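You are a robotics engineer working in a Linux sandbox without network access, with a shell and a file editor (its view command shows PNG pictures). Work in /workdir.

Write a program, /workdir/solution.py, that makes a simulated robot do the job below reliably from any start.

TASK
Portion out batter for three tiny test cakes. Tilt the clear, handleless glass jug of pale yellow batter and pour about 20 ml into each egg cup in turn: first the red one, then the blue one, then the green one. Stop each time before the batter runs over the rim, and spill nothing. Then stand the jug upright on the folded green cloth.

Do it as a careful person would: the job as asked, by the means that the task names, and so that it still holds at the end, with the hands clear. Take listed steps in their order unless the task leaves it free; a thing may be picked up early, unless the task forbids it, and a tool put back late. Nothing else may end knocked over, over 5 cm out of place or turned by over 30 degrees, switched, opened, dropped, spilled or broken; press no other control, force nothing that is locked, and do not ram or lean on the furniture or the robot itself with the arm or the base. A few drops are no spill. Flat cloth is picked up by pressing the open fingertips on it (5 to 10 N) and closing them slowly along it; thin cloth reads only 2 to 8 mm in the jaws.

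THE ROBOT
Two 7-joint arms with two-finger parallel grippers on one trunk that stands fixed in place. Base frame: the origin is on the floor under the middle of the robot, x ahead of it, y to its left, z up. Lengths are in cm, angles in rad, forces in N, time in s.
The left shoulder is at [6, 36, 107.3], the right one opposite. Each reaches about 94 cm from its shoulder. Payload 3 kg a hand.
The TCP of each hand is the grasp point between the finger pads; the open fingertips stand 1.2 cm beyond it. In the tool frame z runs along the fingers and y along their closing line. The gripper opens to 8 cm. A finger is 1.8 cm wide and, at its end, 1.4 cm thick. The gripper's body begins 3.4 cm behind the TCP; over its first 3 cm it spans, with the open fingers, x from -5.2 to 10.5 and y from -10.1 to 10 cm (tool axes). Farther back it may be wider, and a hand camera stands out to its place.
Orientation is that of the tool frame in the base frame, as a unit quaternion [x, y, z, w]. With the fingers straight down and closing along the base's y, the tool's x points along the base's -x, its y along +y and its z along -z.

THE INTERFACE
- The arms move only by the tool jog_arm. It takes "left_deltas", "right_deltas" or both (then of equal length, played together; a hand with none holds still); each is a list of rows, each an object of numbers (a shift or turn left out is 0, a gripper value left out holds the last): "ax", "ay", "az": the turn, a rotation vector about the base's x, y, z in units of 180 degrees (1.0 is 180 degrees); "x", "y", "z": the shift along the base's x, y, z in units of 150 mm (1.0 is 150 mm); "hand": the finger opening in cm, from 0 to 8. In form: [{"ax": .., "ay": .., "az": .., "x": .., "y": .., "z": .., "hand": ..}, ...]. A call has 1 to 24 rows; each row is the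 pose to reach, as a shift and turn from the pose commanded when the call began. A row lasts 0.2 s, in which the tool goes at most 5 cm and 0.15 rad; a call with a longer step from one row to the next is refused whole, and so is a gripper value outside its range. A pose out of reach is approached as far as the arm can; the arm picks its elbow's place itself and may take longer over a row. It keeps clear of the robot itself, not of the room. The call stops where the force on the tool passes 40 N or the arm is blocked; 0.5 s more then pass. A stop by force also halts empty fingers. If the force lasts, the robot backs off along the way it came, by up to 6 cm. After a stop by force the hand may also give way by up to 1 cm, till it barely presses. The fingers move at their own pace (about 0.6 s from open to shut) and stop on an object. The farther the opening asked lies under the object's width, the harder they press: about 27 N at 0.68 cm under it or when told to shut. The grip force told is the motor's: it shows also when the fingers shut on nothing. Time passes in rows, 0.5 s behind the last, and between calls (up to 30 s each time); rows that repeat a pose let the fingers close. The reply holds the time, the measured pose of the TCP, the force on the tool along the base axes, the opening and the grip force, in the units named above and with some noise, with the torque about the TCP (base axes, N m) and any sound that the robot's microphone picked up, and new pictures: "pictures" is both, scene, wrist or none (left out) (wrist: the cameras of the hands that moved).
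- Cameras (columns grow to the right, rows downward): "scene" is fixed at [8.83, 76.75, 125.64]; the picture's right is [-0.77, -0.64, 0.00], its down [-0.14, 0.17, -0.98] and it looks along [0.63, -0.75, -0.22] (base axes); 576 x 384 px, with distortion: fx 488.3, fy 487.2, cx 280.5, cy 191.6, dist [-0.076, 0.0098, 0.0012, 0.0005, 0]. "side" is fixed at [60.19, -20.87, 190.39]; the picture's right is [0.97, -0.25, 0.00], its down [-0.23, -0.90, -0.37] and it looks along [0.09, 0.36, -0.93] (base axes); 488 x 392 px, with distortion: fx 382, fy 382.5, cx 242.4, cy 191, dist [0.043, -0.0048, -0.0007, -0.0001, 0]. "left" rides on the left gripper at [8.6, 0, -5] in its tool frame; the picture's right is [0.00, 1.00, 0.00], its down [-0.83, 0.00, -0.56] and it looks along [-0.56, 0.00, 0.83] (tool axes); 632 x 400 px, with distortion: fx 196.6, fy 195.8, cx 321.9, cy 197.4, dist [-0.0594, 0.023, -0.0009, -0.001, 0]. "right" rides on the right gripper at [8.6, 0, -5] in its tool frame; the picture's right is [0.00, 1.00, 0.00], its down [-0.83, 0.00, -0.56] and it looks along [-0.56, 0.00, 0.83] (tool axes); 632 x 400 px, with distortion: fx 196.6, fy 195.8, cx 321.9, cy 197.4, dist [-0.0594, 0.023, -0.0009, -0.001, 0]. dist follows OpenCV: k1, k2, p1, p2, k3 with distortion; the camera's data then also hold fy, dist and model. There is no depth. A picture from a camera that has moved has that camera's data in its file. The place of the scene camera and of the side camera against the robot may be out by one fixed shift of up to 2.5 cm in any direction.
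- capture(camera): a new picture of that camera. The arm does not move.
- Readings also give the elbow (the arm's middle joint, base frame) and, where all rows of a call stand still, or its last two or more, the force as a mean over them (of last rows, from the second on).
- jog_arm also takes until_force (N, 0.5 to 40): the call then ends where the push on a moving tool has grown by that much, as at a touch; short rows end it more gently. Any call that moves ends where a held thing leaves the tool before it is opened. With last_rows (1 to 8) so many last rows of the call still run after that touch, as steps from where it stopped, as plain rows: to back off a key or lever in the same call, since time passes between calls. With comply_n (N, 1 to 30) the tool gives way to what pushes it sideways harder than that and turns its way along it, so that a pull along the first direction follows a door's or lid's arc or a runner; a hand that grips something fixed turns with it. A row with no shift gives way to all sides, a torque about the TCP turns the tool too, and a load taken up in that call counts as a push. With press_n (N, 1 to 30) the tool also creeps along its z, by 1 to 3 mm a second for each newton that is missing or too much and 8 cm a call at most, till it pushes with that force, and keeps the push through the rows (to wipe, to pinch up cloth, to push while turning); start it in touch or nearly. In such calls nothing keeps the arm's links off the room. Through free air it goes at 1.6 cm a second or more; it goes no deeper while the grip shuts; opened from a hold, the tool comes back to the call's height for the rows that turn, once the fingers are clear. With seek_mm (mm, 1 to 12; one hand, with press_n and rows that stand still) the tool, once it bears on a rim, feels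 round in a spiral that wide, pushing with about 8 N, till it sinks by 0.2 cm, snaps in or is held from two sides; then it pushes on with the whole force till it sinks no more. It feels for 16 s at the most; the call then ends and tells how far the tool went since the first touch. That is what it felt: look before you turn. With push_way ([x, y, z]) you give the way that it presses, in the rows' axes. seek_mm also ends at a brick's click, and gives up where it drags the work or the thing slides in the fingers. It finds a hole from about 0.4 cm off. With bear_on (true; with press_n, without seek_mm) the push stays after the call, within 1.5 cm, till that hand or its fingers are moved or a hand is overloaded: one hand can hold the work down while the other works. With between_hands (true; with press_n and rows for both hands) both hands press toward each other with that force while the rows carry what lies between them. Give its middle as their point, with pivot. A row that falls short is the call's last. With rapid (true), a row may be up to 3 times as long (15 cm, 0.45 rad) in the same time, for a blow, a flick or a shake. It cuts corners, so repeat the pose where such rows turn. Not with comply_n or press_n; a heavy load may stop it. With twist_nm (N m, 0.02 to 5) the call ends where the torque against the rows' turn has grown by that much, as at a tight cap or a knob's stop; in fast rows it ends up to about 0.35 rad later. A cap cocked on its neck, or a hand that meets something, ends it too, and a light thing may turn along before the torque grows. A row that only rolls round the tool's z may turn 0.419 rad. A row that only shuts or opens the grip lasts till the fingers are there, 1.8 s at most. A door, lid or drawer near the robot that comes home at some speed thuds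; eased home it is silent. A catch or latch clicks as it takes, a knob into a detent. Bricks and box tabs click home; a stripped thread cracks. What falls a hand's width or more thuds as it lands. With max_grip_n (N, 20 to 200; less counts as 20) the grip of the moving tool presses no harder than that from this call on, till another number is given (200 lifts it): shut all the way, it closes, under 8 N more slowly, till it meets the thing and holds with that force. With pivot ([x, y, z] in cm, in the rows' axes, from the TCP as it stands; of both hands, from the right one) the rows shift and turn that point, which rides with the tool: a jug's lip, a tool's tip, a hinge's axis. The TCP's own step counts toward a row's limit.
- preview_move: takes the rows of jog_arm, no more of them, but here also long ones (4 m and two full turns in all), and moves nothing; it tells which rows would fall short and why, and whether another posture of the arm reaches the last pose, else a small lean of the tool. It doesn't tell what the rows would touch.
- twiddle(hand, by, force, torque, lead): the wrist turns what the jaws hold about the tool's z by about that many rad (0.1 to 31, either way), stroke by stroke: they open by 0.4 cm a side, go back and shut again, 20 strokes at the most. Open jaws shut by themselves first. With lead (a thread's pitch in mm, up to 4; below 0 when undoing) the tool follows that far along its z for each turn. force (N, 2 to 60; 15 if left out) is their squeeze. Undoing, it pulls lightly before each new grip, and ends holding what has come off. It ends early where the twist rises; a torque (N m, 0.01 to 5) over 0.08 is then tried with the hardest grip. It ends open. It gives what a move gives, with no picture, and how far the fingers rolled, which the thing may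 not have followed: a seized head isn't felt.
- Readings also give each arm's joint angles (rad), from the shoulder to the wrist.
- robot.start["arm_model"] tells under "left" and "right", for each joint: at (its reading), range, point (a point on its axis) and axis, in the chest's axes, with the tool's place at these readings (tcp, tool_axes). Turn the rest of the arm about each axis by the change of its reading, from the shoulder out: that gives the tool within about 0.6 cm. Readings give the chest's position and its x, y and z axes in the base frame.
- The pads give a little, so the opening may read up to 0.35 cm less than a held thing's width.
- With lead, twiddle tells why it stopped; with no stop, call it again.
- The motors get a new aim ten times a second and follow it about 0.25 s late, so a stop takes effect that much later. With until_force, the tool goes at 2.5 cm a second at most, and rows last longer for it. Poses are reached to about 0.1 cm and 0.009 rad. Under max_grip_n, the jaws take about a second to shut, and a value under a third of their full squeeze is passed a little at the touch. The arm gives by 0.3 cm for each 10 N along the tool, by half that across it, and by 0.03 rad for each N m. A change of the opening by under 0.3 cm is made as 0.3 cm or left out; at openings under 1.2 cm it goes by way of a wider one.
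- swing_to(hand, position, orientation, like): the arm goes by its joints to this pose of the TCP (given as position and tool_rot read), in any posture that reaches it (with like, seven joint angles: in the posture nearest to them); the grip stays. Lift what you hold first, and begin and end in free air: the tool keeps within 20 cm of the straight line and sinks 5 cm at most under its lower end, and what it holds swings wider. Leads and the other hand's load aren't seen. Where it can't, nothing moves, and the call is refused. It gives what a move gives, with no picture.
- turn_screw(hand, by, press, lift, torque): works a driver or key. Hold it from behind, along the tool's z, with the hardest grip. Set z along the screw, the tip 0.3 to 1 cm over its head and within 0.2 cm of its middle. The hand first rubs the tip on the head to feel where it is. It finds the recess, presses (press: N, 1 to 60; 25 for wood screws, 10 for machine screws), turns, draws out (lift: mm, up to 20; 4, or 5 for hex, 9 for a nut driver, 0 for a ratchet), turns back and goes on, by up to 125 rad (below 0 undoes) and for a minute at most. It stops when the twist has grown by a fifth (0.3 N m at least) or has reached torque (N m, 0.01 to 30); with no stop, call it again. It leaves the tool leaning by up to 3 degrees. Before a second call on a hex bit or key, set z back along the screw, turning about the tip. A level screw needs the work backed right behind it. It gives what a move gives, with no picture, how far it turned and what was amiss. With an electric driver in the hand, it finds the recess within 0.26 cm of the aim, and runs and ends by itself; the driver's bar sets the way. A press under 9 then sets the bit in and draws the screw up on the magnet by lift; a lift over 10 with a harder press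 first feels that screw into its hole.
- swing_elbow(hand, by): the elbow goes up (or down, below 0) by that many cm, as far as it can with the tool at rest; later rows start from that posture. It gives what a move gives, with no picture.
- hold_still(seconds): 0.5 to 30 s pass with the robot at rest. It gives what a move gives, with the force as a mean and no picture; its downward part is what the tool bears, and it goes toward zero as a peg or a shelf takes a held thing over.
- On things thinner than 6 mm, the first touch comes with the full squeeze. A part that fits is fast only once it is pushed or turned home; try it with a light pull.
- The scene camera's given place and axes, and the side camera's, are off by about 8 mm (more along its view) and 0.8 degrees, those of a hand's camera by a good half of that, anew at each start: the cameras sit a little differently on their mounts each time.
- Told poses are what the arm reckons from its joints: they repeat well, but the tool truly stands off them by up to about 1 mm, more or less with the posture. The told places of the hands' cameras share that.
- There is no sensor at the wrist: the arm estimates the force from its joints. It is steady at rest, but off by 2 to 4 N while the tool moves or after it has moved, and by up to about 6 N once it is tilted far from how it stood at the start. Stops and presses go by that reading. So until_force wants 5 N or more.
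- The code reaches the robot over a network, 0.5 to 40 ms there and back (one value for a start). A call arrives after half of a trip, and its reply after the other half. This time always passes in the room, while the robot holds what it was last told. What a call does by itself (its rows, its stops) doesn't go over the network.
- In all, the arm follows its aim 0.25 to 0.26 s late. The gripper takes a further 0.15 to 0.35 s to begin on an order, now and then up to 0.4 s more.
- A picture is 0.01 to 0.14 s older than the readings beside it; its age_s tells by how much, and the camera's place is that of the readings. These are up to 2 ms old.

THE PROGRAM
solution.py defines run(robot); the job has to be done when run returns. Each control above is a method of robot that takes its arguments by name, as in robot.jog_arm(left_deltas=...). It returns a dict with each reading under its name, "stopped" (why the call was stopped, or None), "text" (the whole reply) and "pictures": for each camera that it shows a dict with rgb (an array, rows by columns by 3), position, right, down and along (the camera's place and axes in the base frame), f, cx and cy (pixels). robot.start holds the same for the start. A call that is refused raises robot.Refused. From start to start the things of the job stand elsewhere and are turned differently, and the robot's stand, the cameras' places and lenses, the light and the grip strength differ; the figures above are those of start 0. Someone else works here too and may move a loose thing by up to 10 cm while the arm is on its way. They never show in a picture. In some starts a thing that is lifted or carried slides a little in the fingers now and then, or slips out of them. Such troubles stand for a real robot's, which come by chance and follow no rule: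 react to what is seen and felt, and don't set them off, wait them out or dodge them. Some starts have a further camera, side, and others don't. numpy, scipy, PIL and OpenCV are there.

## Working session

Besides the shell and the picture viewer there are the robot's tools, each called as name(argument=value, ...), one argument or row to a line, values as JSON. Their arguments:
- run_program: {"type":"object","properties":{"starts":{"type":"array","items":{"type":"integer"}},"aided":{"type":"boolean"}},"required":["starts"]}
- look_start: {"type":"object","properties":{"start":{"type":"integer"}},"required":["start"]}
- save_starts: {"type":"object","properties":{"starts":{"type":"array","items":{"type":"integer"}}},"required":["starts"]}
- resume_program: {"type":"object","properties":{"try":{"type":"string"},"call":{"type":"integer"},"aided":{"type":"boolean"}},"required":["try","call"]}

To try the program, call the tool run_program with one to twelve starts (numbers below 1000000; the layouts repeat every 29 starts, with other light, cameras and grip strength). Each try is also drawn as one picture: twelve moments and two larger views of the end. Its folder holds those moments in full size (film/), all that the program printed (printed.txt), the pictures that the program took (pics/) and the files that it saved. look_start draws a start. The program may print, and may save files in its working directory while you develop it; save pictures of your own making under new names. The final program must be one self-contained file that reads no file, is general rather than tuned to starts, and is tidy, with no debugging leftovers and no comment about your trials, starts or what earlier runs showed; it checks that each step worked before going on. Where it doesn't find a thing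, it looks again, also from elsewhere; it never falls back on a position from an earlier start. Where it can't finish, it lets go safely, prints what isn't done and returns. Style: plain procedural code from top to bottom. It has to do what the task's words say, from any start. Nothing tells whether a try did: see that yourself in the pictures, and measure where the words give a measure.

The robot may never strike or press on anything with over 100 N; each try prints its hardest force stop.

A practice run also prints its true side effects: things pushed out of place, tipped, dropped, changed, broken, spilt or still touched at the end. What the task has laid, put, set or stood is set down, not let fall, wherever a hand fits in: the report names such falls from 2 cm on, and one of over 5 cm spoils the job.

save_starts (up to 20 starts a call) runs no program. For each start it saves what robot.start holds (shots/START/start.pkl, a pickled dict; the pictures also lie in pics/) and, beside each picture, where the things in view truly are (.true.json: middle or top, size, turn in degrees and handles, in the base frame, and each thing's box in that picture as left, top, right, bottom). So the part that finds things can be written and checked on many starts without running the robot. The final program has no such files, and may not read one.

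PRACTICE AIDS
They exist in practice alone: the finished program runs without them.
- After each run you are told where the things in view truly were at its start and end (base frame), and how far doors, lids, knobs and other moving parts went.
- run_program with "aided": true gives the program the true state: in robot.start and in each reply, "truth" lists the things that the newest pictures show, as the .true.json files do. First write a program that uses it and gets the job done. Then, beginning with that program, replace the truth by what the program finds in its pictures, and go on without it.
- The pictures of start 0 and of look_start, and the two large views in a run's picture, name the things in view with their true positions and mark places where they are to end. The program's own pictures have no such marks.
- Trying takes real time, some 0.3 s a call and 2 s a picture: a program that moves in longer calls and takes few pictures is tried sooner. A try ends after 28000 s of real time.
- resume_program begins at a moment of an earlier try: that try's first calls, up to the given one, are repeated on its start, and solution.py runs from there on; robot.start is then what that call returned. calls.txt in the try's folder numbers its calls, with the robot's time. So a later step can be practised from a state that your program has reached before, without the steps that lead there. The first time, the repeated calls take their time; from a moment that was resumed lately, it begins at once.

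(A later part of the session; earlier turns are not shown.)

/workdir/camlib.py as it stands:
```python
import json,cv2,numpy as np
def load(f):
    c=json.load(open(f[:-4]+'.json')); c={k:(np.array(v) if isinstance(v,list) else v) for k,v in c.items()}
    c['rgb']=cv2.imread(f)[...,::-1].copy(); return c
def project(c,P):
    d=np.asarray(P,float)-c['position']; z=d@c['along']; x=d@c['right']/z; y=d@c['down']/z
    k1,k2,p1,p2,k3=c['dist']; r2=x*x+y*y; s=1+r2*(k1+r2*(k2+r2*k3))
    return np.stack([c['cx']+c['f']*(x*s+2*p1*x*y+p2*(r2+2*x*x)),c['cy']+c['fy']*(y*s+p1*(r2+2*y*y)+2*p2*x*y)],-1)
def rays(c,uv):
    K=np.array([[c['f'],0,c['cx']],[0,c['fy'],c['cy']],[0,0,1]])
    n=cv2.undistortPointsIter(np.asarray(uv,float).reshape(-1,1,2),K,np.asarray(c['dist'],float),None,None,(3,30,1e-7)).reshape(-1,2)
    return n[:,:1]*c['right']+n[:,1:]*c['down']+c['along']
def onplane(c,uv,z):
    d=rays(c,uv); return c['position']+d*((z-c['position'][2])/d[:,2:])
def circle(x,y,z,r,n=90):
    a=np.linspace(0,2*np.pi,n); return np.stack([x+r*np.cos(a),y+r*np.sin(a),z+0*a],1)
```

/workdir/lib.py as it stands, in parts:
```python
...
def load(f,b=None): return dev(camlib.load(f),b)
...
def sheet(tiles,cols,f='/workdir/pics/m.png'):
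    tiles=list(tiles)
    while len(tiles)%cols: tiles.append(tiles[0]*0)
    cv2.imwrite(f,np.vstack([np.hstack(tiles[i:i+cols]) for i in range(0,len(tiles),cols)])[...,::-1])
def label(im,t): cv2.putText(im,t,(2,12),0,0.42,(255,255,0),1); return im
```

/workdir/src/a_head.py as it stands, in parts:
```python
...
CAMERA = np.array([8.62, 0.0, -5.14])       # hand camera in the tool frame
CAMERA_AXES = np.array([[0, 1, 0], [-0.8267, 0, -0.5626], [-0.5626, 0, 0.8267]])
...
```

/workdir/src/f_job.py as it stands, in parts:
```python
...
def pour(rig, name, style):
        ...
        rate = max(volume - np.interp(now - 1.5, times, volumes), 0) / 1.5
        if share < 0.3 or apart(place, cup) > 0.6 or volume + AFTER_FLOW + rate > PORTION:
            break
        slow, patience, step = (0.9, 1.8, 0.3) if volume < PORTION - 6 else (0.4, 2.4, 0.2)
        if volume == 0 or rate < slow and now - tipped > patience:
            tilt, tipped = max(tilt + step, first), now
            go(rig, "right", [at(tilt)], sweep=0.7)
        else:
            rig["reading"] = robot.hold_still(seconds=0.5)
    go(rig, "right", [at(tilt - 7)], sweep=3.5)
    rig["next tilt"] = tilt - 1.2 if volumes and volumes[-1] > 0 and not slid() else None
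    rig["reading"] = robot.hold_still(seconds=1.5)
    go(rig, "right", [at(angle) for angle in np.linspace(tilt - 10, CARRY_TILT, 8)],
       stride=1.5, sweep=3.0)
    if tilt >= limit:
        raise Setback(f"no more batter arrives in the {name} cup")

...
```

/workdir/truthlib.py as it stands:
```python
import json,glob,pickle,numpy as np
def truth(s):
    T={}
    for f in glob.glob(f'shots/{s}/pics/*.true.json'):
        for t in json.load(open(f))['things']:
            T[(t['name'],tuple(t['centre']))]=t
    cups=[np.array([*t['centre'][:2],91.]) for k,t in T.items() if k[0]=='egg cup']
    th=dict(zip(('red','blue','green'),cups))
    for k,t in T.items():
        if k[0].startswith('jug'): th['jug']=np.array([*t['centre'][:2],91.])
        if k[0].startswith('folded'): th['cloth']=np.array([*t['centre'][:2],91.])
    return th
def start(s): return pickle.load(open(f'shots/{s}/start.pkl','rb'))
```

run_program(
  starts=[1007,1008,1009,1010,1011,1012,1013,1014,1015,1016,1017,1018],
)

```text
start 1007: the program ran to its end; ended at 274 s after 275 calls; force stops 0; side effects: none; picture: runs/024_start1007/film.png
truly, at the start (base frame, cm): jug of waffle batter middle [77.0, 4.0, 97.0], turned -90.0 degrees; egg cup middle [67.8, -5.1, 93.1], turned -23.0 degrees; egg cup middle [85.9, -24.5, 93.1], turned -136.0 degrees; egg cup middle [72.1, -30.7, 93.1], turned -168.0 degrees; folded cleaning cloth middle [83.9, 19.5, 91.8], turned 58.0 degrees; hob power key middle [69.4, -53.0, 91.6], slid to -0.0 (shut 0.0, open 0.2); hob minus key middle [69.4, -57.0, 91.6], slid to -0.0 (shut 0.0, open 0.2); hob plus key middle [69.4, -61.0, 91.6], slid to -0.0 (shut 0.0, open 0.2); hob one zone key middle [69.4, -67.0, 91.6], slid to -0.0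 (shut 0.0, open 0.2)
truly, at the end (base frame, cm): jug of waffle batter middle [83.3, 18.7, 98.6], turned -105.0 degrees; egg cup middle [67.8, -5.1, 93.1], turned -23.0 degrees; egg cup middle [85.9, -24.5, 93.1], turned -136.0 degrees; egg cup middle [72.1, -30.7, 93.1], turned -168.0 degrees; folded cleaning cloth middle [83.9, 19.5, 91.8], turned 58.0 degrees; hob power key middle [69.4, -53.0, 91.6], slid to -0.0 (shut 0.0, open 0.2); hob minus key middle [69.4, -57.0, 91.6], slid to -0.0 (shut 0.0, open 0.2); hob plus key middle [69.4, -61.0, 91.6], slid to -0.0 (shut 0.0, open 0.2); air fryer timer dial middle [88.3, 59.5, 112.9], turned to 0.0 degrees (shut 0.0, open 270.0); hob one zone key middle [69.4, -67.0, 91.6], slid to -0.0 (shut 0.0, open 0.2)
truly, parts that move: hob power key slides from 0 (shut) to 2 (open) mm: -0 at the start, -0 to -0 on the way, -0 at the end; hob minus key slides from 0 (shut) to 2 (open) mm: -0 at the start, -0 to -0 on the way, -0 at the end; hob plus key slides from 0 (shut) to 2 (open) mm: -0 at the start, -0 to -0 on the way, -0 at the end; hob one zone key slides from 0 (shut) to 2 (open) mm: -0 at the start, -0 to -0 on the way, -0 at the end; air fryer timer dial turns from 0 (shut) to 270 (open) degrees: 0 at the start, 0 to 0 on the way, 0 at the end; top tableware drawer slides from 0 (shut) to 450 (open) mm: 0 at the start, 0 to 0 on the way, 0 at the end; top hob drawer slides from 0 (shut) to 450 (open) mm: 0 at the start, 0 to 0 on the way, 0 at the end; hob two zone key slides from 0 (shut) to 2 (open) mm: -0 at the start, -0 to -0 on the way, -0 at the end
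The red cup holds about 18 ml.
The blue cup holds about 17 ml.
The green cup holds about 18 ml.
The jug stands on the cloth.

start 1008: the program ran to its end; ended at 214 s after 238 calls; force stops 0; side effects: none; picture: runs/024_start1008/film.png
truly, at the start (base frame, cm): jug of waffle batter middle [68.5, 2.0, 97.0], turned -88.0 degrees; egg cup middle [63.9, -17.7, 93.1], turned -6.0 degrees; egg cup middle [79.0, -20.8, 93.1], turned -101.0 degrees; egg cup middle [64.5, -25.6, 93.1], turned 152.0 degrees; folded cleaning cloth middle [65.4, 18.1, 91.8], turned -137.0 degrees
truly, at the end (base frame, cm): jug of waffle batter middle [65.2, 18.7, 98.6], turned -61.0 degrees; egg cup middle [63.9, -17.7, 93.1], turned -6.0 degrees; egg cup middle [79.0, -20.8, 93.1], turned -101.0 degrees; egg cup middle [64.5, -25.6, 93.1], turned 152.0 degrees; folded cleaning cloth middle [65.4, 18.1, 91.8], turned -137.0 degrees; hob power key middle [64.4, -53.0, 91.6], slid to -0.0 (shut 0.0, open 0.2); hob minus key middle [64.4, -57.0, 91.6], slid to -0.0 (shut 0.0, open 0.2); air fryer timer dial middle [83.3, 59.5, 112.9], turned to 0.0 degrees (shut 0.0, open 270.0); hob plus key middle [64.4, -61.0, 91.6], slid to -0.0 (shut 0.0, open 0.2); air fryer temperature dial middle [83.3, 68.5, 112.9], turned to 0.0 degrees (shut 0.0, open 270.0)
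truly, parts that move: air fryer timer dial turns from 0 (shut) to 270 (open) degrees: 0 at the start, 0 to 0 on the way, 0 at the end; air fryer temperature dial turns from 0 (shut) to 270 (open) degrees: 0 at the start, 0 to 0 on the way, 0 at the end; hob power key slides from 0 (shut) to 2 (open) mm: -0 at the start, -0 to -0 on the way, -0 at the end; hob minus key slides from 0 (shut) to 2 (open) mm: -0 at the start, -0 to -0 on the way, -0 at the end; hob plus key slides from 0 (shut) to 2 (open) mm: -0 at the start, -0 to -0 on the way, -0 at the end; hob one zone key slides from 0 (shut) to 2 (open) mm: -0 at the start, -0 to -0 on the way, -0 at the end; hob two zone key slides from 0 (shut) to 2 (open) mm: -0 at the start, -0 to -0 on the way, -0 at the end; top tableware drawer slides from 0 (shut) to 450 (open) mm: 0 at the start, 0 to 0 on the way, 0 at the end
The red cup holds about 18 ml.
The blue cup holds about 18 ml.
The green cup holds about 18 ml.
The jug stands on the cloth.

start 1009: the program ran to its end; ended at 277 s after 299 calls; force stops 0; side effects: none; picture: runs/024_start1009/film.png
truly, at the start (base frame, cm): jug of waffle batter middle [67.0, 13.4, 97.0], turned -150.0 degrees; egg cup middle [70.1, -1.2, 93.1], turned 119.0 degrees; egg cup middle [83.2, -17.7, 93.1], turned 13.0 degrees; egg cup middle [69.9, -26.6, 93.1], turned 19.0 degrees; folded cleaning cloth middle [71.3, 33.9, 91.8], turned -176.0 degrees; hob power key middle [69.4, -48.0, 91.6], slid to -0.0 (shut 0.0, open 0.2); hob minus key middle [69.4, -52.0, 91.6], slid to -0.0 (shut 0.0, open 0.2)
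truly, at the end (base frame, cm): jug of waffle batter middle [71.1, 33.0, 98.6], turned -112.0 degrees; egg cup middle [70.1, -1.2, 93.1], turned 119.0 degrees; egg cup middle [83.2, -17.7, 93.1], turned 13.0 degrees; egg cup middle [69.9, -26.6, 93.1], turned 19.0 degrees; folded cleaning cloth middle [71.3, 33.9, 91.8], turned -176.0 degrees; air fryer timer dial middle [88.3, 64.5, 112.9], turned to 0.0 degrees (shut 0.0, open 270.0); hob three zone key middle [69.4, -70.0, 91.6], slid to -0.0 (shut 0.0, open 0.2)
truly, parts that move: hob power key slides from 0 (shut) to 2 (open) mm: -0 at the start, -0 to -0 on the way, -0 at the end; hob minus key slides from 0 (shut) to 2 (open) mm: -0 at the start, -0 to -0 on the way, -0 at the end; hob plus key slides from 0 (shut) to 2 (open) mm: -0 at the start, -0 to -0 on the way, -0 at the end; hob one zone key slides from 0 (shut) to 2 (open) mm: -0 at the start, -0 to -0 on the way, -0 at the end; hob two zone key slides from 0 (shut) to 2 (open) mm: -0 at the start, -0 to -0 on the way, -0 at the end; hob three zone key slides from 0 (shut) to 2 (open) mm: -0 at the start, -0 to -0 on the way, -0 at the end; top tableware drawer slides from 0 (shut) to 450 (open) mm: 0 at the start, 0 to 0 on the way, 0 at the end; air fryer timer dial turns from 0 (shut) to 270 (open) degrees: 0 at the start, 0 to 0 on the way, 0 at the end
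The red cup holds about 18 ml.
The blue cup holds about 18 ml.
The green cup holds about 18 ml.
The jug stands on the cloth.

start 1010: the program ran to its end; ended at 314 s after 314 calls; force stops 0; side effects: none; picture: runs/024_start1010/film.png
truly, at the start (base frame, cm): jug of waffle batter middle [66.0, 6.0, 97.0], turned 162.0 degrees; egg cup middle [63.7, -8.8, 93.1], turned -118.0 degrees; egg cup middle [76.8, -13.8, 93.1], turned 103.0 degrees; egg cup middle [61.8, -19.3, 93.1], turned -15.0 degrees; folded cleaning cloth middle [69.6, 39.5, 91.8], turned 100.0 degrees; hob power key middle [59.4, -48.0, 91.6], slid to -0.0 (shut 0.0, open 0.2); hob minus key middle [59.4, -52.0, 91.6], slid to -0.0 (shut 0.0, open 0.2); hob plus key middle [59.4, -56.0, 91.6], slid to -0.0 (shut 0.0, open 0.2); hob one zone key middle [59.4, -62.0, 91.6], slid to -0.0 (shut 0.0, open 0.2)
truly, at the end (base frame, cm): jug of waffle batter middle [69.2, 39.0, 98.6], turned -172.0 degrees; egg cup middle [63.7, -8.8, 93.1], turned -117.0 degrees; egg cup middle [76.8, -13.8, 93.1], turned 103.0 degrees; egg cup middle [61.8, -19.3, 93.1], turned -15.0 degrees; folded cleaning cloth middle [69.6, 39.5, 91.8], turned 100.0 degrees; hob power key middle [59.4, -48.0, 91.6], slid to -0.0 (shut 0.0, open 0.2); hob minus key middle [59.4, -52.0, 91.6], slid to -0.0 (shut 0.0, open 0.2); hob plus key middle [59.4, -56.0, 91.6], slid to -0.0 (shut 0.0, open 0.2); air fryer timer dial middle [78.3, 64.5, 112.9], turned to 0.0 degrees (shut 0.0, open 270.0); air fryer temperature dial middle [78.3, 73.5, 112.9], turned to 0.0 degrees (shut 0.0, open 270.0); pepper jar middle [90.5, 36.5, 96.5], turned -70.0 degrees; paprika jar middle [90.0, 47.5,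 96.5], turned -70.0 degrees; marjoram jar middle [91.5, 42.0, 96.5], turned -70.0 degrees
truly, parts that move: hob power key slides from 0 (shut) to 2 (open) mm: -0 at the start, -0 to -0 on the way, -0 at the end; hob minus key slides from 0 (shut) to 2 (open) mm: -0 at the start, -0 to -0 on the way, -0 at the end; hob plus key slides from 0 (shut) to 2 (open) mm: -0 at the start, -0 to -0 on the way, -0 at the end; hob one zone key slides from 0 (shut) to 2 (open) mm: -0 at the start, -0 to -0 on the way, -0 at the end; air fryer timer dial turns from 0 (shut) to 270 (open) degrees: 0 at the start, 0 to 0 on the way, 0 at the end; air fryer temperature dial turns from 0 (shut) to 270 (open) degrees: 0 at the start, 0 to 0 on the way, 0 at the end; hob two zone key slides from 0 (shut) to 2 (open) mm: -0 at the start, -0 to -0 on the way, -0 at the end; hob three zone key slides from 0 (shut) to 2 (open) mm: -0 at the start, -0 to -0 on the way, -0 at the end
The red cup holds about 18 ml.
The blue cup holds about 17 ml.
The green cup holds about 18 ml.
The jug stands on the cloth.

start 1011: the program ran to its end; ended at 272 s after 297 calls; force stops 0; side effects: none; picture: runs/024_start1011/film.png
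truly, at the start (base frame, cm): jug of waffle batter middle [69.4, 8.3, 97.0], turned 142.0 degrees; egg cup middle [67.5, -3.3, 93.1], turned -114.0 degrees; egg cup middle [80.8, -20.4, 93.1], turned 78.0 degrees; egg cup middle [66.6, -25.7, 93.1], turned 7.0 degrees; folded cleaning cloth middle [69.5, 35.5, 91.8], turned 149.0 degrees; hob power key middle [64.4, -53.0, 91.6], slid to -0.0 (shut 0.0, open 0.2); hob minus key middle [64.4, -57.0, 91.6], slid to -0.0 (shut 0.0, open 0.2)
truly, at the end (base frame, cm): jug of waffle batter middle [69.2, 35.4, 98.6], turned 133.0 degrees; egg cup middle [67.5, -3.3, 93.1], turned -114.0 degrees; egg cup middle [80.8, -20.4, 93.1], turned 78.0 degrees; egg cup middle [66.6, -25.7, 93.1], turned 7.0 degrees; folded cleaning cloth middle [69.5, 35.5, 91.8], turned 149.0 degrees; hob power key middle [64.4, -53.0, 91.6], slid to -0.0 (shut 0.0, open 0.2); hob minus key middle [64.4, -57.0, 91.6], slid to -0.0 (shut 0.0, open 0.2); air fryer timer dial middle [83.3, 59.5, 112.9], turned to 0.0 degrees (shut 0.0, open 270.0); air fryer temperature dial middle [83.3, 68.5, 112.9], turned to 0.0 degrees (shut 0.0, open 270.0)
truly, parts that move: hob power key slides from 0 (shut) to 2 (open) mm: -0 at the start, -0 to -0 on the way, -0 at the end; hob minus key slides from 0 (shut) to 2 (open) mm: -0 at the start, -0 to -0 on the way, -0 at the end; air fryer timer dial turns from 0 (shut) to 270 (open) degrees: 0 at the start, 0 to 0 on the way, 0 at the end; air fryer temperature dial turns from 0 (shut) to 270 (open) degrees: 0 at the start, 0 to 0 on the way, 0 at the end; hob plus key slides from 0 (shut) to 2 (open) mm: -0 at the start, -0 to -0 on the way, -0 at the end; hob one zone key slides from 0 (shut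) to 2 (open) mm: -0 at the start, -0 to -0 on the way, -0 at the end; hob two zone key slides from 0 (shut) to 2 (open) mm: -0 at the start, -0 to -0 on the way, -0 at the end; top tableware drawer slides from 0 (shut) to 450 (open) mm: 0 at the start, 0 to 0 on the way, 0 at the end
The red cup holds about 18 ml.
The blue cup holds about 18 ml.
The green cup holds about 18 ml.
The jug stands on the cloth.

start 1012: the program ran to its end; ended at 262 s after 281 calls; force stops 0; side effects: none; picture: runs/024_start1012/film.png
truly, at the start (base frame, cm): jug of waffle batter middle [63.8, 8.1, 97.0], turned -136.0 degrees; egg cup middle [58.1, -11.5, 93.1], turned 78.0 degrees; egg cup middle [78.6, -16.3, 93.1], turned -82.0 degrees; egg cup middle [56.8, -23.5, 93.1], turned 92.0 degrees; folded cleaning cloth middle [64.3, 38.2, 91.8], turned -133.0 degrees; hob power key middle [59.4, -53.0, 91.6], slid to -0.0 (shut 0.0, open 0.2); hob minus key middle [59.4, -57.0, 91.6], slid to -0.0 (shut 0.0, open 0.2); air fryer timer dial middle [78.3, 59.5, 112.9], turned to 0.0 degrees (shut 0.0, open 270.0); pepper jar middle [90.5, 31.5, 96.5], turned -70.0 degrees; hob plus key middle [59.4, -61.0, 91.6], slid to -0.0 (shut 0.0, open 0.2); marjoram jar middle [91.5, 37.0, 96.5], turned -70.0 degrees
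truly, at the end (base frame, cm): jug of waffle batter middle [64.2, 37.0, 98.6], turned -112.0 degrees; egg cup middle [58.1, -11.5, 93.1], turned 78.0 degrees; egg cup middle [78.6, -16.3, 93.1], turned -82.0 degrees; egg cup middle [56.8, -23.5, 93.1], turned 92.0 degrees; folded cleaning cloth middle [64.3, 38.2, 91.8], turned -133.0 degrees; air fryer timer dial middle [78.3, 59.5, 112.9], turned to 0.0 degrees (shut 0.0, open 270.0); hob power key middle [59.4, -53.0, 91.6], slid to -0.0 (shut 0.0, open 0.2); hob minus key middle [59.4, -57.0, 91.6], slid to -0.0 (shut 0.0, open 0.2); air fryer temperature dial middle [78.3, 68.5, 112.9], turned to 0.0 degrees (shut 0.0, open 270.0); paprika jar middle [90.0, 42.5, 96.5], turned -70.0 degrees; air fryer basket middle [84.7, 64.0, 99.3], slid to 0.0 (shut 0.0, open 17.0); pepper jar middle [90.5, 31.5, 96.5], turned -70.0 degrees; marjoram jar middle [91.5, 37.0, 96.5], turned -70.0 degrees
truly, parts that move: hob power key slides from 0 (shut) to 2 (open) mm: -0 at the start, -0 to -0 on the way, -0 at the end; hob minus key slides from 0 (shut) to 2 (open) mm: -0 at the start, -0 to -0 on the way, -0 at the end; air fryer timer dial turns from 0 (shut) to 270 (open) degrees: 0 at the start, 0 to 0 on the way, 0 at the end; hob plus key slides from 0 (shut) to 2 (open) mm: -0 at the start, -0 to -0 on the way, -0 at the end; air fryer temperature dial turns from 0 (shut) to 270 (open) degrees: 0 at the start, 0 to 0 on the way, 0 at the end; air fryer basket slides from 0 (shut) to 170 (open) mm: 0 at the start, 0 to 0 on the way, 0 at the end; hob one zone key slides from 0 (shut) to 2 (open) mm: -0 at the start, -0 to -0 on the way, -0 at the end; hob two zone key slides from 0 (shut) to 2 (open) mm: -0 at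 the start, -0 to -0 on the way, -0 at the end
The red cup holds about 19 ml.
The blue cup holds about 18 ml.
The green cup holds about 19 ml.
The jug stands on the cloth.

start 1013: the program ran to its end; ended at 266 s after 280 calls; force stops 0; side effects: none; picture: runs/024_start1013/film.png
truly, at the start (base frame, cm): jug of waffle batter middle [61.4, 8.1, 97.0], turned -35.0 degrees; egg cup middle [56.1, -6.7, 93.1], turned -58.0 degrees; egg cup middle [77.1, -16.9, 93.1], turned -33.0 degrees; egg cup middle [62.2, -25.8, 93.1], turned -175.0 degrees; folded cleaning cloth middle [63.0, 44.9, 91.8], turned 20.0 degrees; air fryer timer dial middle [78.3, 59.5, 112.9], turned to 0.0 degrees (shut 0.0, open 270.0); pepper jar middle [90.5, 31.5, 96.5], turned -70.0 degrees; marjoram jar middle [91.5, 37.0, 96.5], turned -70.0 degrees; paprika jar middle [90.0, 42.5, 96.5], turned -70.0 degrees
truly, at the end (base frame, cm): jug of waffle batter middle [63.2, 44.8, 98.6], turned -5.0 degrees; egg cup middle [56.1, -6.7, 93.1], turned -58.0 degrees; egg cup middle [77.1, -16.9, 93.1], turned -33.0 degrees; egg cup middle [62.2, -25.8, 93.1], turned -175.0 degrees; folded cleaning cloth middle [63.0, 44.9, 91.8], turned 20.0 degrees; air fryer timer dial middle [78.3, 59.5, 112.9], turned to 0.0 degrees (shut 0.0, open 270.0); hob power key middle [59.4, -53.0, 91.6], slid to -0.0 (shut 0.0, open 0.2); hob minus key middle [59.4, -57.0, 91.6], slid to -0.0 (shut 0.0, open 0.2); air fryer temperature dial middle [78.3, 68.5, 112.9], turned to 0.0 degrees (shut 0.0, open 270.0); paprika jar middle [90.0, 42.5, 96.5], turned -70.0 degrees; air fryer basket middle [84.7, 64.0, 99.3], slid to 0.0 (shut 0.0, open 17.0); pepper jar middle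 [90.5, 31.5, 96.5], turned -70.0 degrees; marjoram jar middle [91.5, 37.0, 96.5], turned -70.0 degrees
truly, parts that move: air fryer timer dial turns from 0 (shut) to 270 (open) degrees: 0 at the start, 0 to 0 on the way, 0 at the end; air fryer temperature dial turns from 0 (shut) to 270 (open) degrees: 0 at the start, 0 to 0 on the way, 0 at the end; air fryer basket slides from 0 (shut) to 170 (open) mm: 0 at the start, 0 to 0 on the way, 0 at the end; hob power key slides from 0 (shut) to 2 (open) mm: -0 at the start, -0 to -0 on the way, -0 at the end; hob minus key slides from 0 (shut) to 2 (open) mm: -0 at the start, -0 to -0 on the way, -0 at the end; hob plus key slides from 0 (shut) to 2 (open) mm: -0 at the start, -0 to -0 on the way, -0 at the end; hob one zone key slides from 0 (shut) to 2 (open) mm: -0 at the start, -0 to -0 on the way, -0 at the end; hob two zone key slides from 0 (shut) to 2 (open) mm: -0 at the start, -0 to -0 on the way, -0 at the end
The red cup holds about 17 ml.
The blue cup holds about 18 ml.
The green cup holds about 18 ml.
The jug stands on the cloth.

start 1014: the program ran to its end; ended at 232 s after 289 calls; force stops 0; side effects: none; picture: runs/024_start1014/film.png
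truly, at the start (base frame, cm): jug of waffle batter middle [70.6, -0.7, 97.0], turned -162.0 degrees; egg cup middle [58.1, -3.6, 93.1], turned 58.0 degrees; egg cup middle [71.6, -21.0, 93.1], turned -120.0 degrees; egg cup middle [56.4, -23.7, 93.1], turned 42.0 degrees; folded cleaning cloth middle [72.0, 22.0, 91.8], turned 26.0 degrees; pepper jar middle [90.5, 31.5, 96.5], turned -70.0 degrees; kitchen roll middle [98.0, 15.0, 102.5], turned -90.0 degrees; marjoram jar middle [91.5, 37.0, 96.5], turned -70.0 degrees; hob power key middle [59.4, -53.0, 91.6], slid to -0.0 (shut 0.0, open 0.2); paprika jar middle [90.0, 42.5, 96.5], turned -70.0 degrees; air fryer timer dial middle [78.3, 59.5, 112.9], turned to 0.0 degrees (shut 0.0, open 270.0); hob minus key middle [59.4, -57.0, 91.6], slid to -0.0 (shut 0.0, open 0.2)
truly, at the end (base frame, cm): jug of waffle batter middle [71.1, 22.4, 98.6], turned -166.0 degrees; egg cup middle [58.1, -3.6, 93.1], turned 58.0 degrees; egg cup middle [71.6, -21.0, 93.1], turned -120.0 degrees; egg cup middle [56.4, -23.7, 93.1], turned 42.0 degrees; folded cleaning cloth middle [72.0, 22.0, 91.8], turned 26.0 degrees; air fryer timer dial middle [78.3, 59.5, 112.9], turned to 0.0 degrees (shut 0.0, open 270.0); hob power key middle [59.4, -53.0, 91.6], slid to -0.0 (shut 0.0, open 0.2); hob minus key middle [59.4, -57.0, 91.6], slid to -0.0 (shut 0.0, open 0.2); air fryer temperature dial middle [78.3, 68.5, 112.9], turned to 0.0 degrees (shut 0.0, open 270.0); paprika jar middle [90.0, 42.5, 96.5], turned -70.0 degrees; air fryer basket middle [84.7, 64.0, 99.3], slid to 0.0 (shut 0.0, open 17.0); pepper jar middle [90.5, 31.5, 96.5], turned -70.0 degrees; marjoram jar middle [91.5, 37.0, 96.5], turned -70.0 degrees
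truly, parts that move: hob power key slides from 0 (shut) to 2 (open) mm: -0 at the start, -0 to -0 on the way, -0 at the end; air fryer timer dial turns from 0 (shut) to 270 (open) degrees: 0 at the start, 0 to 0 on the way, 0 at the end; hob minus key slides from 0 (shut) to 2 (open) mm: -0 at the start, -0 to -0 on the way, -0 at the end; air fryer basket slides from 0 (shut) to 170 (open) mm: 0 at the start, 0 to 0 on the way, 0 at the end; hob plus key slides from 0 (shut) to 2 (open) mm: -0 at the start, -0 to -0 on the way, -0 at the end; hob one zone key slides from 0 (shut) to 2 (open) mm: -0 at the start, -0 to -0 on the way, -0 at the end; hob two zone key slides from 0 (shut) to 2 (open) mm: -0 at the start, -0 to -0 on the way, -0 at the end; top tableware drawer slides from 0 (shut) to 450 (open) mm: 0 at the start, 0 to 0 on the way, 0 at the end
The red cup holds about 17 ml.
The blue cup holds about 18 ml.
The green cup holds about 17 ml.
The jug stands on the cloth.

start 1015: the program ran to its end; ended at 272 s after 277 calls; force stops 0; side effects: none; picture: runs/024_start1015/film.png
truly, at the start (base frame, cm): jug of waffle batter middle [72.5, 17.4, 97.0], turned -79.0 degrees; egg cup middle [68.1, -2.8, 93.1], turned 109.0 degrees; egg cup middle [83.4, -10.3, 93.1], turned -121.0 degrees; egg cup middle [64.7, -21.2, 93.1], turned -42.0 degrees; folded cleaning cloth middle [79.2, 38.9, 91.8], turned 153.0 degrees; hob power key middle [64.4, -48.0, 91.6], slid to -0.0 (shut 0.0, open 0.2); hob minus key middle [64.4, -52.0, 91.6], slid to -0.0 (shut 0.0, open 0.2); air fryer timer dial middle [83.3, 64.5, 112.9], turned to 0.0 degrees (shut 0.0, open 270.0)
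truly, at the end (base frame, cm): jug of waffle batter middle [78.6, 38.1, 98.6], turned -77.0 degrees; egg cup middle [68.1, -2.8, 93.1], turned 109.0 degrees; egg cup middle [83.4, -10.3, 93.1], turned -121.0 degrees; egg cup middle [64.7, -21.2, 93.1], turned -42.0 degrees; folded cleaning cloth middle [79.2, 38.9, 91.8], turned 153.0 degrees; hob power key middle [64.4, -48.0, 91.6], slid to -0.0 (shut 0.0, open 0.2); hob minus key middle [64.4, -52.0, 91.6], slid to -0.0 (shut 0.0, open 0.2); hob plus key middle [64.4, -56.0, 91.6], slid to -0.0 (shut 0.0, open 0.2); air fryer timer dial middle [83.3, 64.5, 112.9], turned to 0.0 degrees (shut 0.0, open 270.0)
truly, parts that move: hob power key slides from 0 (shut) to 2 (open) mm: -0 at the start, -0 to -0 on the way, -0 at the end; hob minus key slides from 0 (shut) to 2 (open) mm: -0 at the start, -0 to -0 on the way, -0 at the end; air fryer timer dial turns from 0 (shut) to 270 (open) degrees: 0 at the start, 0 to 0 on the way, 0 at the end; hob plus key slides from 0 (shut) to 2 (open) mm: -0 at the start, -0 to -0 on the way, -0 at the end; hob one zone key slides from 0 (shut) to 2 (open) mm: -0 at the start, -0 to -0 on the way, -0 at the end; hob two zone key slides from 0 (shut) to 2 (open) mm: -0 at the start, -0 to -0 on the way, -0 at the end; hob three zone key slides from 0 (shut) to 2 (open) mm: -0 at the start, -0 to -0 on the way, -0 at the end; top tableware drawer slides from 0 (shut) to 450 (open) mm: 0 at the start, 0 to 0 on the way, 0 at the end
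The red cup holds about 18 ml.
The blue cup holds about 18 ml.
The green cup holds about 19 ml.
The jug stands on the cloth.

start 1016: the program ran to its end; ended at 274 s after 283 calls; force stops 0; side effects: none; picture: runs/024_start1016/film.png
truly, at the start (base frame, cm): jug of waffle batter middle [71.2, -7.3, 97.0], turned -155.0 degrees; egg cup middle [62.9, -18.5, 93.1], turned 154.0 degrees; egg cup middle [83.5, -27.4, 93.1], turned 37.0 degrees; egg cup middle [61.7, -37.2, 93.1], turned -160.0 degrees; folded cleaning cloth middle [78.2, 41.3, 91.8], turned 78.0 degrees; hob power key middle [64.4, -58.0, 91.6], slid to -0.0 (shut 0.0, open 0.2); hob minus key middle [64.4, -62.0, 91.6], slid to -0.0 (shut 0.0, open 0.2)
truly, at the end (base frame, cm): jug of waffle batter middle [78.1, 41.0, 98.6], turned -130.0 degrees; egg cup middle [62.9, -18.5, 93.1], turned 154.0 degrees; egg cup middle [83.5, -27.4, 93.1], turned 37.0 degrees; egg cup middle [61.7, -37.2, 93.1], turned -160.0 degrees; folded cleaning cloth middle [78.2, 41.3, 91.8], turned 78.0 degrees; air fryer timer dial middle [83.3, 54.5, 112.9], turned to 0.0 degrees (shut 0.0, open 270.0); hob power key middle [64.4, -58.0, 91.6], slid to -0.0 (shut 0.0, open 0.2); hob minus key middle [64.4, -62.0, 91.6], slid to -0.0 (shut 0.0, open 0.2); air fryer temperature dial middle [83.3, 63.5, 112.9], turned to 0.0 degrees (shut 0.0, open 270.0); hob plus key middle [64.4, -66.0, 91.6], slid to -0.0 (shut 0.0, open 0.2)
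truly, parts that move: hob power key slides from 0 (shut) to 2 (open) mm: -0 at the start, -0 to -0 on the way, -0 at the end; hob minus key slides from 0 (shut) to 2 (open) mm: -0 at the start, -0 to -0 on the way, -0 at the end; air fryer timer dial turns from 0 (shut) to 270 (open) degrees: 0 at the start, 0 to 0 on the way, 0 at the end; air fryer temperature dial turns from 0 (shut) to 270 (open) degrees: 0 at the start, 0 to 0 on the way, 0 at the end; hob plus key slides from 0 (shut) to 2 (open) mm: -0 at the start, -0 to -0 on the way, -0 at the end; hob one zone key slides from 0 (shut) to 2 (open) mm: -0 at the start, -0 to -0 on the way, -0 at the end; top tableware drawer slides from 0 (shut) to 450 (open) mm: 0 at the start, 0 to 0 on the way, 0 at the end; top hob drawer slides from 0 (shut) to 450 (open) mm: 0 at the start, 0 to 0 on the way, 0 at the end
The red cup holds about 19 ml.
The blue cup holds about 17 ml.
The green cup holds about 19 ml.
The jug stands on the cloth.

start 1017: the program ran to its end; ended at 407 s after 303 calls; force stops 0; side effects: batter jug tipped; spilled 163 ml or g; egg cup was pushed out of place; batter jug was dropped, not set down; something was spilt; picture: runs/024_start1017/film.png
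truly, at the start (base frame, cm): jug of waffle batter middle [78.6, 14.4, 97.0], turned 92.0 degrees; egg cup middle [61.4, 11.4, 93.1], turned -44.0 degrees; egg cup middle [78.6, -21.6, 93.1], turned -115.0 degrees; egg cup middle [69.9, -27.4, 93.1], turned -41.0 degrees; folded cleaning cloth middle [73.7, 46.4, 91.8], turned -119.0 degrees; hob power key middle [64.4, -48.0, 91.6], slid to -0.0 (shut 0.0, open 0.2); hob minus key middle [64.4, -52.0, 91.6], slid to -0.0 (shut 0.0, open 0.2); hob plus key middle [64.4, -56.0, 91.6], slid to -0.0 (shut 0.0, open 0.2)
truly, at the end (base frame, cm): jug of waffle batter middle [66.8, -31.0, 95.3], turned 43.0 degrees; egg cup middle [61.4, 11.4, 93.1], turned -44.0 degrees; egg cup middle [78.6, -21.6, 93.1], turned -115.0 degrees; egg cup middle [74.5, -29.2, 93.1], turned 63.0 degrees; folded cleaning cloth middle [73.7, 46.4, 91.8], turned -119.0 degrees; hob power key middle [64.4, -48.0, 91.6], slid to -0.0 (shut 0.0, open 0.2); hob minus key middle [64.4, -52.0, 91.6], slid to -0.0 (shut 0.0, open 0.2); hob plus key middle [64.4, -56.0, 91.6], slid to -0.0 (shut 0.0, open 0.2); air fryer timer dial middle [83.3, 64.5, 112.9], turned to 0.0 degrees (shut 0.0, open 270.0)
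truly, parts that move: hob power key slides from 0 (shut) to 2 (open) mm: -0 at the start, -0 to -0 on the way, -0 at the end; hob minus key slides from 0 (shut) to 2 (open) mm: -0 at the start, -0 to -0 on the way, -0 at the end; hob plus key slides from 0 (shut) to 2 (open) mm: -0 at the start, -0 to -0 on the way, -0 at the end; air fryer timer dial turns from 0 (shut) to 270 (open) degrees: 0 at the start, 0 to 0 on the way, 0 at the end; hob one zone key slides from 0 (shut) to 2 (open) mm: -0 at the start, -0 to -0 on the way, -0 at the end; hob two zone key slides from 0 (shut) to 2 (open) mm: -0 at the start, -0 to -0 on the way, -0 at the end; hob three zone key slides from 0 (shut) to 2 (open) mm: -0 at the start, -0 to -0 on the way, -0 at the end; top tableware drawer slides from 0 (shut) to 450 (open) mm: 0 at the start, 0 to 0 on the way, 0 at the end
Trying again, because the right arm did not get to its pose.
Trying again, because the right arm did not get to its pose.
Trying again, because the jug slipped out of the fingers.
The red cup holds about 18 ml.
Trying again, because the jug slipped out of the fingers.
Stopped, because these cannot be found: green, jug. Not done: filling the blue cup, filling the green cup, standing the jug on the cloth.

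start 1018: the program ran to its end; ended at 286 s after 324 calls; force stops 0; side effects: none; picture: runs/024_start1018/film.png
truly, at the start (base frame, cm): jug of waffle batter middle [71.8, 6.9, 97.0], turned -38.0 degrees; egg cup middle [68.8, -3.8, 93.1], turned -143.0 degrees; egg cup middle [82.1, -12.0, 93.1], turned -129.0 degrees; egg cup middle [62.8, -27.0, 93.1], turned -130.0 degrees; folded cleaning cloth middle [72.1, 26.3, 91.8], turned 134.0 degrees; hob power key middle [64.4, -48.0, 91.6], slid to -0.0 (shut 0.0, open 0.2); hob minus key middle [64.4, -52.0, 91.6], slid to -0.0 (shut 0.0, open 0.2); hob plus key middle [64.4, -56.0, 91.6], slid to -0.0 (shut 0.0, open 0.2)
truly, at the end (base frame, cm): jug of waffle batter middle [72.3, 26.6, 98.6], turned -30.0 degrees; egg cup middle [68.8, -3.8, 93.1], turned -143.0 degrees; egg cup middle [82.1, -12.0, 93.1], turned -129.0 degrees; egg cup middle [62.8, -27.0, 93.1], turned -130.0 degrees; folded cleaning cloth middle [72.1, 26.3, 91.8], turned 134.0 degrees; hob power key middle [64.4, -48.0, 91.6], slid to -0.0 (shut 0.0, open 0.2); hob minus key middle [64.4, -52.0, 91.6], slid to -0.0 (shut 0.0, open 0.2); hob plus key middle [64.4, -56.0, 91.6], slid to -0.0 (shut 0.0, open 0.2); air fryer timer dial middle [83.3, 64.5, 112.9], turned to 0.0 degrees (shut 0.0, open 270.0)
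truly, parts that move: hob power key slides from 0 (shut) to 2 (open) mm: -0 at the start, -0 to -0 on the way, -0 at the end; hob minus key slides from 0 (shut) to 2 (open) mm: -0 at the start, -0 to -0 on the way, -0 at the end; hob plus key slides from 0 (shut) to 2 (open) mm: -0 at the start, -0 to -0 on the way, -0 at the end; air fryer timer dial turns from 0 (shut) to 270 (open) degrees: 0 at the start, 0 to 0 on the way, 0 at the end; hob one zone key slides from 0 (shut) to 2 (open) mm: -0 at the start, -0 to -0 on the way, -0 at the end; hob two zone key slides from 0 (shut) to 2 (open) mm: -0 at the start, -0 to -0 on the way, -0 at the end; hob three zone key slides from 0 (shut) to 2 (open) mm: -0 at the start, -0 to -0 on the way, -0 at the end; top tableware drawer slides from 0 (shut) to 450 (open) mm: 0 at the start, 0 to 0 on the way, 0 at the end
The red cup holds about 18 ml.
The blue cup holds about 18 ml.
The green cup holds about 18 ml.
The jug stands on the cloth.
```

```bash
cd /workdir; cat runs/024_start1017/printed.txt; awk '{printf "%s:%s:%s ", $1,$2,$4}' runs/024_start1017/calls.txt | sed 's/jog_arm/j/g; s/capture/C/g; s/hold_still/h/g' | fold -w 200; echo; ls runs/024_start1017/pics | grep png | tr '\n' ' '
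```

```text
Trying again, because the right arm did not get to its pose.
Trying again, because the right arm did not get to its pose.
Trying again, because the jug slipped out of the fingers.
The red cup holds about 18 ml.
Trying again, because the jug slipped out of the fingers.
Stopped, because these cannot be found: green, jug. Not done: filling the blue cup, filling the green cup, standing the jug on the cloth.
1:0.1:C 2:0.4:C 3:3.3:swing_to 4:5.9:swing_to 5:10.2:j 6:10.2:C 7:12.2:j 8:18.1:j 9:18.1:C 10:18.9:j 11:20.7:j 12:22.4:j 13:24.3:j 14:24.3:C 15:27.4:j 16:27.4:C 17:30.9:j 18:33.6:j 19:39.7:j 20:39.7:C
 21:39.8:C 22:42.2:j 23:43.9:j 24:45.4:j 25:46.9:j 26:49.7:j 27:55.1:j 28:55.1:C 29:60.5:j 30:60.5:C 31:60.5:C 32:61.8:j 33:62.9:j 34:64.0:j 35:64.0:C 36:65.4:j 37:68.5:j 38:70.4:j 39:75.8:j 40:75.8:C
 41:75.9:C 42:78.2:j 43:79.9:j 44:81.4:j 45:83.0:j 46:85.5:j 47:90.8:j 48:90.8:C 49:96.2:j 50:96.2:C 51:96.2:C 52:97.5:j 53:98.5:j 54:99.7:j 55:99.7:C 56:100.9:j 57:104.0:j 58:105.9:j 59:111.2:j 60:11
1.2:C 61:111.3:C 62:114.2:j 63:116.5:j 64:116.5:C 65:116.5:C 66:117.8:j 67:118.8:j 68:120.0:j 69:120.0:C 70:121.2:j 71:124.3:j 72:126.2:j 73:131.6:j 74:131.6:C 75:131.7:C 76:134.6:j 77:137.5:j 78:137.
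5:C 79:137.5:C 80:139.7:j 81:140.7:j 82:141.9:j 83:141.9:C 84:143.1:j 85:146.2:j 86:148.2:j 87:153.5:j 88:153.5:C 89:153.6:C 90:156.4:j 91:158.9:j 92:158.9:C 93:158.9:C 94:160.1:j 95:161.2:j 96:162.3:
j 97:162.4:C 98:163.6:j 99:166.6:j 100:168.5:j 101:173.8:j 102:173.8:C 103:173.9:C 104:176.8:j 105:179.2:j 106:179.2:C 107:179.3:C 108:180.1:j 109:183.1:j 110:184.3:j 111:184.3:C 112:186.2:j 113:186.2
:C 114:186.3:C 115:188.5:j 116:189.5:j 117:190.7:j 118:190.7:C 119:191.9:j 120:195.0:j 121:196.9:j 122:202.2:j 123:202.2:C 124:202.4:C 125:205.2:j 126:207.8:j 127:207.8:C 128:207.9:C 129:209.3:j 130:2
10.3:j 131:211.5:j 132:211.5:C 133:212.7:j 134:215.7:j 135:217.6:j 136:222.9:j 137:222.9:C 138:223.0:C 139:225.9:j 140:228.6:j 141:228.6:C 142:228.6:C 143:230.1:j 144:231.1:j 145:232.3:j 146:232.3:C 1
47:233.7:j 148:235.2:j 149:236.7:j 150:237.6:j 151:239.8:j 152:241.3:j 153:244.6:j 154:244.6:C 155:244.9:C 156:248.4:j 157:248.4:C 158:249.5:j 159:255.4:j 160:255.4:C 161:256.4:j 162:258.1:j 163:259.9
:j 164:261.9:j 165:261.9:C 166:265.0:j 167:265.0:C 168:268.0:j 169:269.9:j 170:275.2:j 171:275.2:C 172:275.4:C 173:277.9:j 174:277.9:C 175:280.0:j 176:280.0:C 177:280.8:j 178:280.8:C 179:281.5:j 180:2
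81.5:C 181:282.3:j 182:282.3:C 183:283.0:j 184:283.0:C 185:283.8:j 186:283.8:C 187:284.5:j 188:284.5:C 189:285.3:j 190:285.3:C 191:286.0:j 192:286.0:C 193:286.8:j 194:286.8:C 195:287.5:j 196:287.5:C 1
97:288.6:h 198:288.6:C 199:289.3:j 200:289.3:C 201:290.4:h 202:290.4:C 203:291.4:h 204:291.4:C 205:292.2:j 206:292.2:C 207:293.2:h 208:293.2:C 209:294.0:j 210:294.0:C 211:295.0:h 212:295.0:C 213:295.8
:j 214:295.8:C 215:296.8:h 216:296.8:C 217:297.6:j 218:297.6:C 219:298.6:h 220:298.6:C 221:299.7:h 222:299.7:C 223:300.4:j 224:300.4:C 225:301.5:h 226:301.5:C 227:302.2:j 228:302.3:C 229:303.3:h 230:3
03.3:C 231:304.1:j 232:304.1:C 233:305.1:h 234:305.1:C 235:305.9:j 236:305.9:C 237:306.9:h 238:306.9:C 239:308.0:h 240:308.0:C 241:309.0:h 242:309.0:C 243:310.1:h 244:310.1:C 245:311.1:h 246:311.1:C 2
47:312.2:h 248:312.2:C 249:313.2:h 250:313.2:C 251:314.2:j 252:316.2:h 253:318.3:j 254:318.3:C 255:321.5:j 256:325.6:j 257:329.6:j 258:334.9:j 259:335.0:C 260:335.1:C 261:339.8:j 262:343.2:j 263:343.2
:C 264:343.3:C 265:344.6:j 266:347.9:j 267:349.1:j 268:349.1:C 269:351.2:j 270:353.3:j 271:355.7:j 272:355.7:C 273:357.5:j 274:363.4:j 275:363.4:C 276:364.4:j 277:366.1:j 278:367.6:j 279:369.3:j 280:3
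69.3:C 281:372.4:j 282:374.0:j 283:375.5:j 284:376.4:j 285:377.9:j 286:379.4:j 287:383.5:j 288:383.5:C 289:383.8:C 290:384.1:C 291:384.4:C 292:386.6:j 293:386.6:C 294:388.5:j 295:391.0:j 296:391.0:C 2
97:393.8:j 298:396.5:j 299:396.5:C 300:399.6:j 301:403.1:j 302:403.1:C 303:406.8:j 
000_left.png 000_right.png 000_scene.png 000_side.png 001_left.png 002_right.png 007_right.png 012_right.png 018_right.png 020_right.png 026_left.png 027_right.png 036_left.png 039_right.png 040_left.png 044_left.png 051_left.png 052_right.png 061_left.png 064_right.png 065_left.png 069_left.png 076_left.png 077_right.png 080_right.png 081_left.png 086_left.png 093_left.png 094_right.png 097_right.png 098_left.png 103_left.png 109_left.png 110_right.png 114_right.png 115_left.png 119_left.png 125_left.png 126_right.png 130_right.png 131_left.png 135_left.png 138_right.png 139_left.png 143_left.png 149_left.png 150_right.png 154_right.png 155_left.png 159_left.png 165_left.png 166_right.png 169_right.png 170_left.png 174_left.png 183_left.png 184_right.png 187_right.png 190_right.png 196_right.png 198_right.png 202_left.png 203_right.png 206_left.png 208_left.png 210_left.png 212_left.png 214_left.png 216_left.png 218_left.png 220_left.png 222_left.png 224_left.png 226_left.png 228_left.png 230_left.png 232_left.png 234_left.png 236_left.png 238_left.png 241_left.png 243_left.png 245_left.png 247_left.png 249_left.png 251_left.png 253_left.png 255_left.png 257_left.png 259_left.png 261_left.png 263_left.png 265_left.png 267_left.png 269_left.png 271_left.png 273_left.png 276_left.png 278_left.png 280_left.png 282_left.png 284_left.png 288_left.png 294_left.png 295_right.png 299_right.png 300_left.png 304_left.png 308_right.png 312_right.png 317_right.png 326_left.png 327_right.png 328_left.png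 329_right.png 331_left.png 334_right.png 337_left.png 340_right.png 
```

View /workdir/runs/024_start1017/film.png

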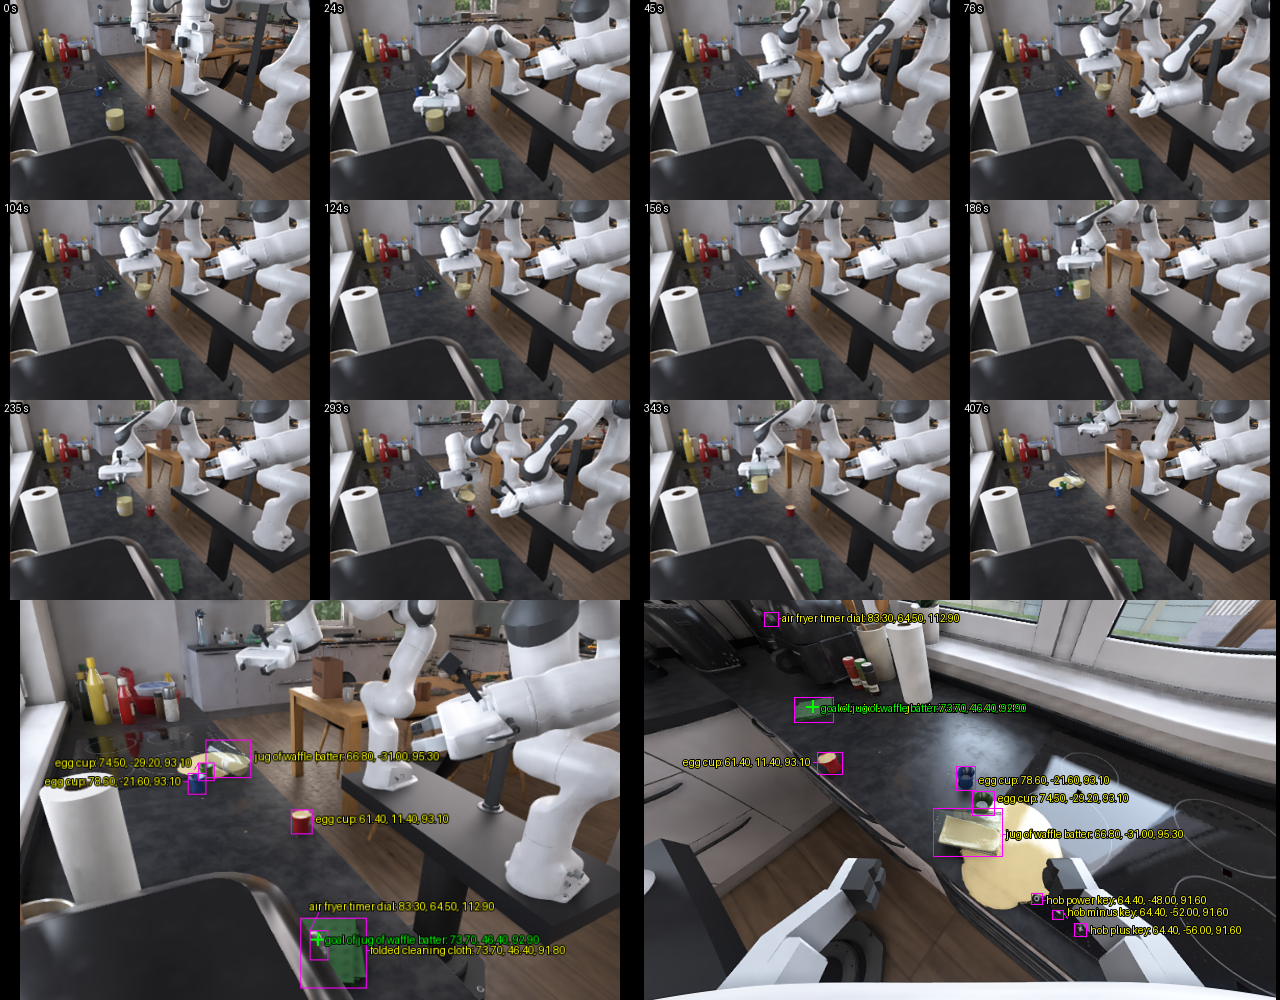

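```bash
cd /workdir; cat > rsheet.py <<'EOF'
from lib import *
import sys,glob
d='runs/'+sys.argv[1]; hand=sys.argv[2]; lo,hi=int(sys.argv[3]),int(sys.argv[4])
num=lambda f:int(f.split('/')[-1].split('_')[0])
fs=[f for f in sorted(glob.glob(d+f'/pics/*_{hand}.png'),key=num) if lo<=num(f)<=hi]
tiles=[]
for f in fs:
    p=camlib.load(f)
    tool=np.array([p["right"],p["down"],p["along"]]).T@CAMERA_AXES
    pos=p['position']-tool@CAMERA
    tiles.append(label(cv2.resize(p['rgb'][:,90:540],(240,213)),f'{num(f)} {pos.round(1)} u{np.degrees(np.arcsin(-tool[2,2])):.0f}'))
sheet(tiles,6)
EOF
python3 rsheet.py 024_start1017 right 12 340
```

```text
(no output)
```

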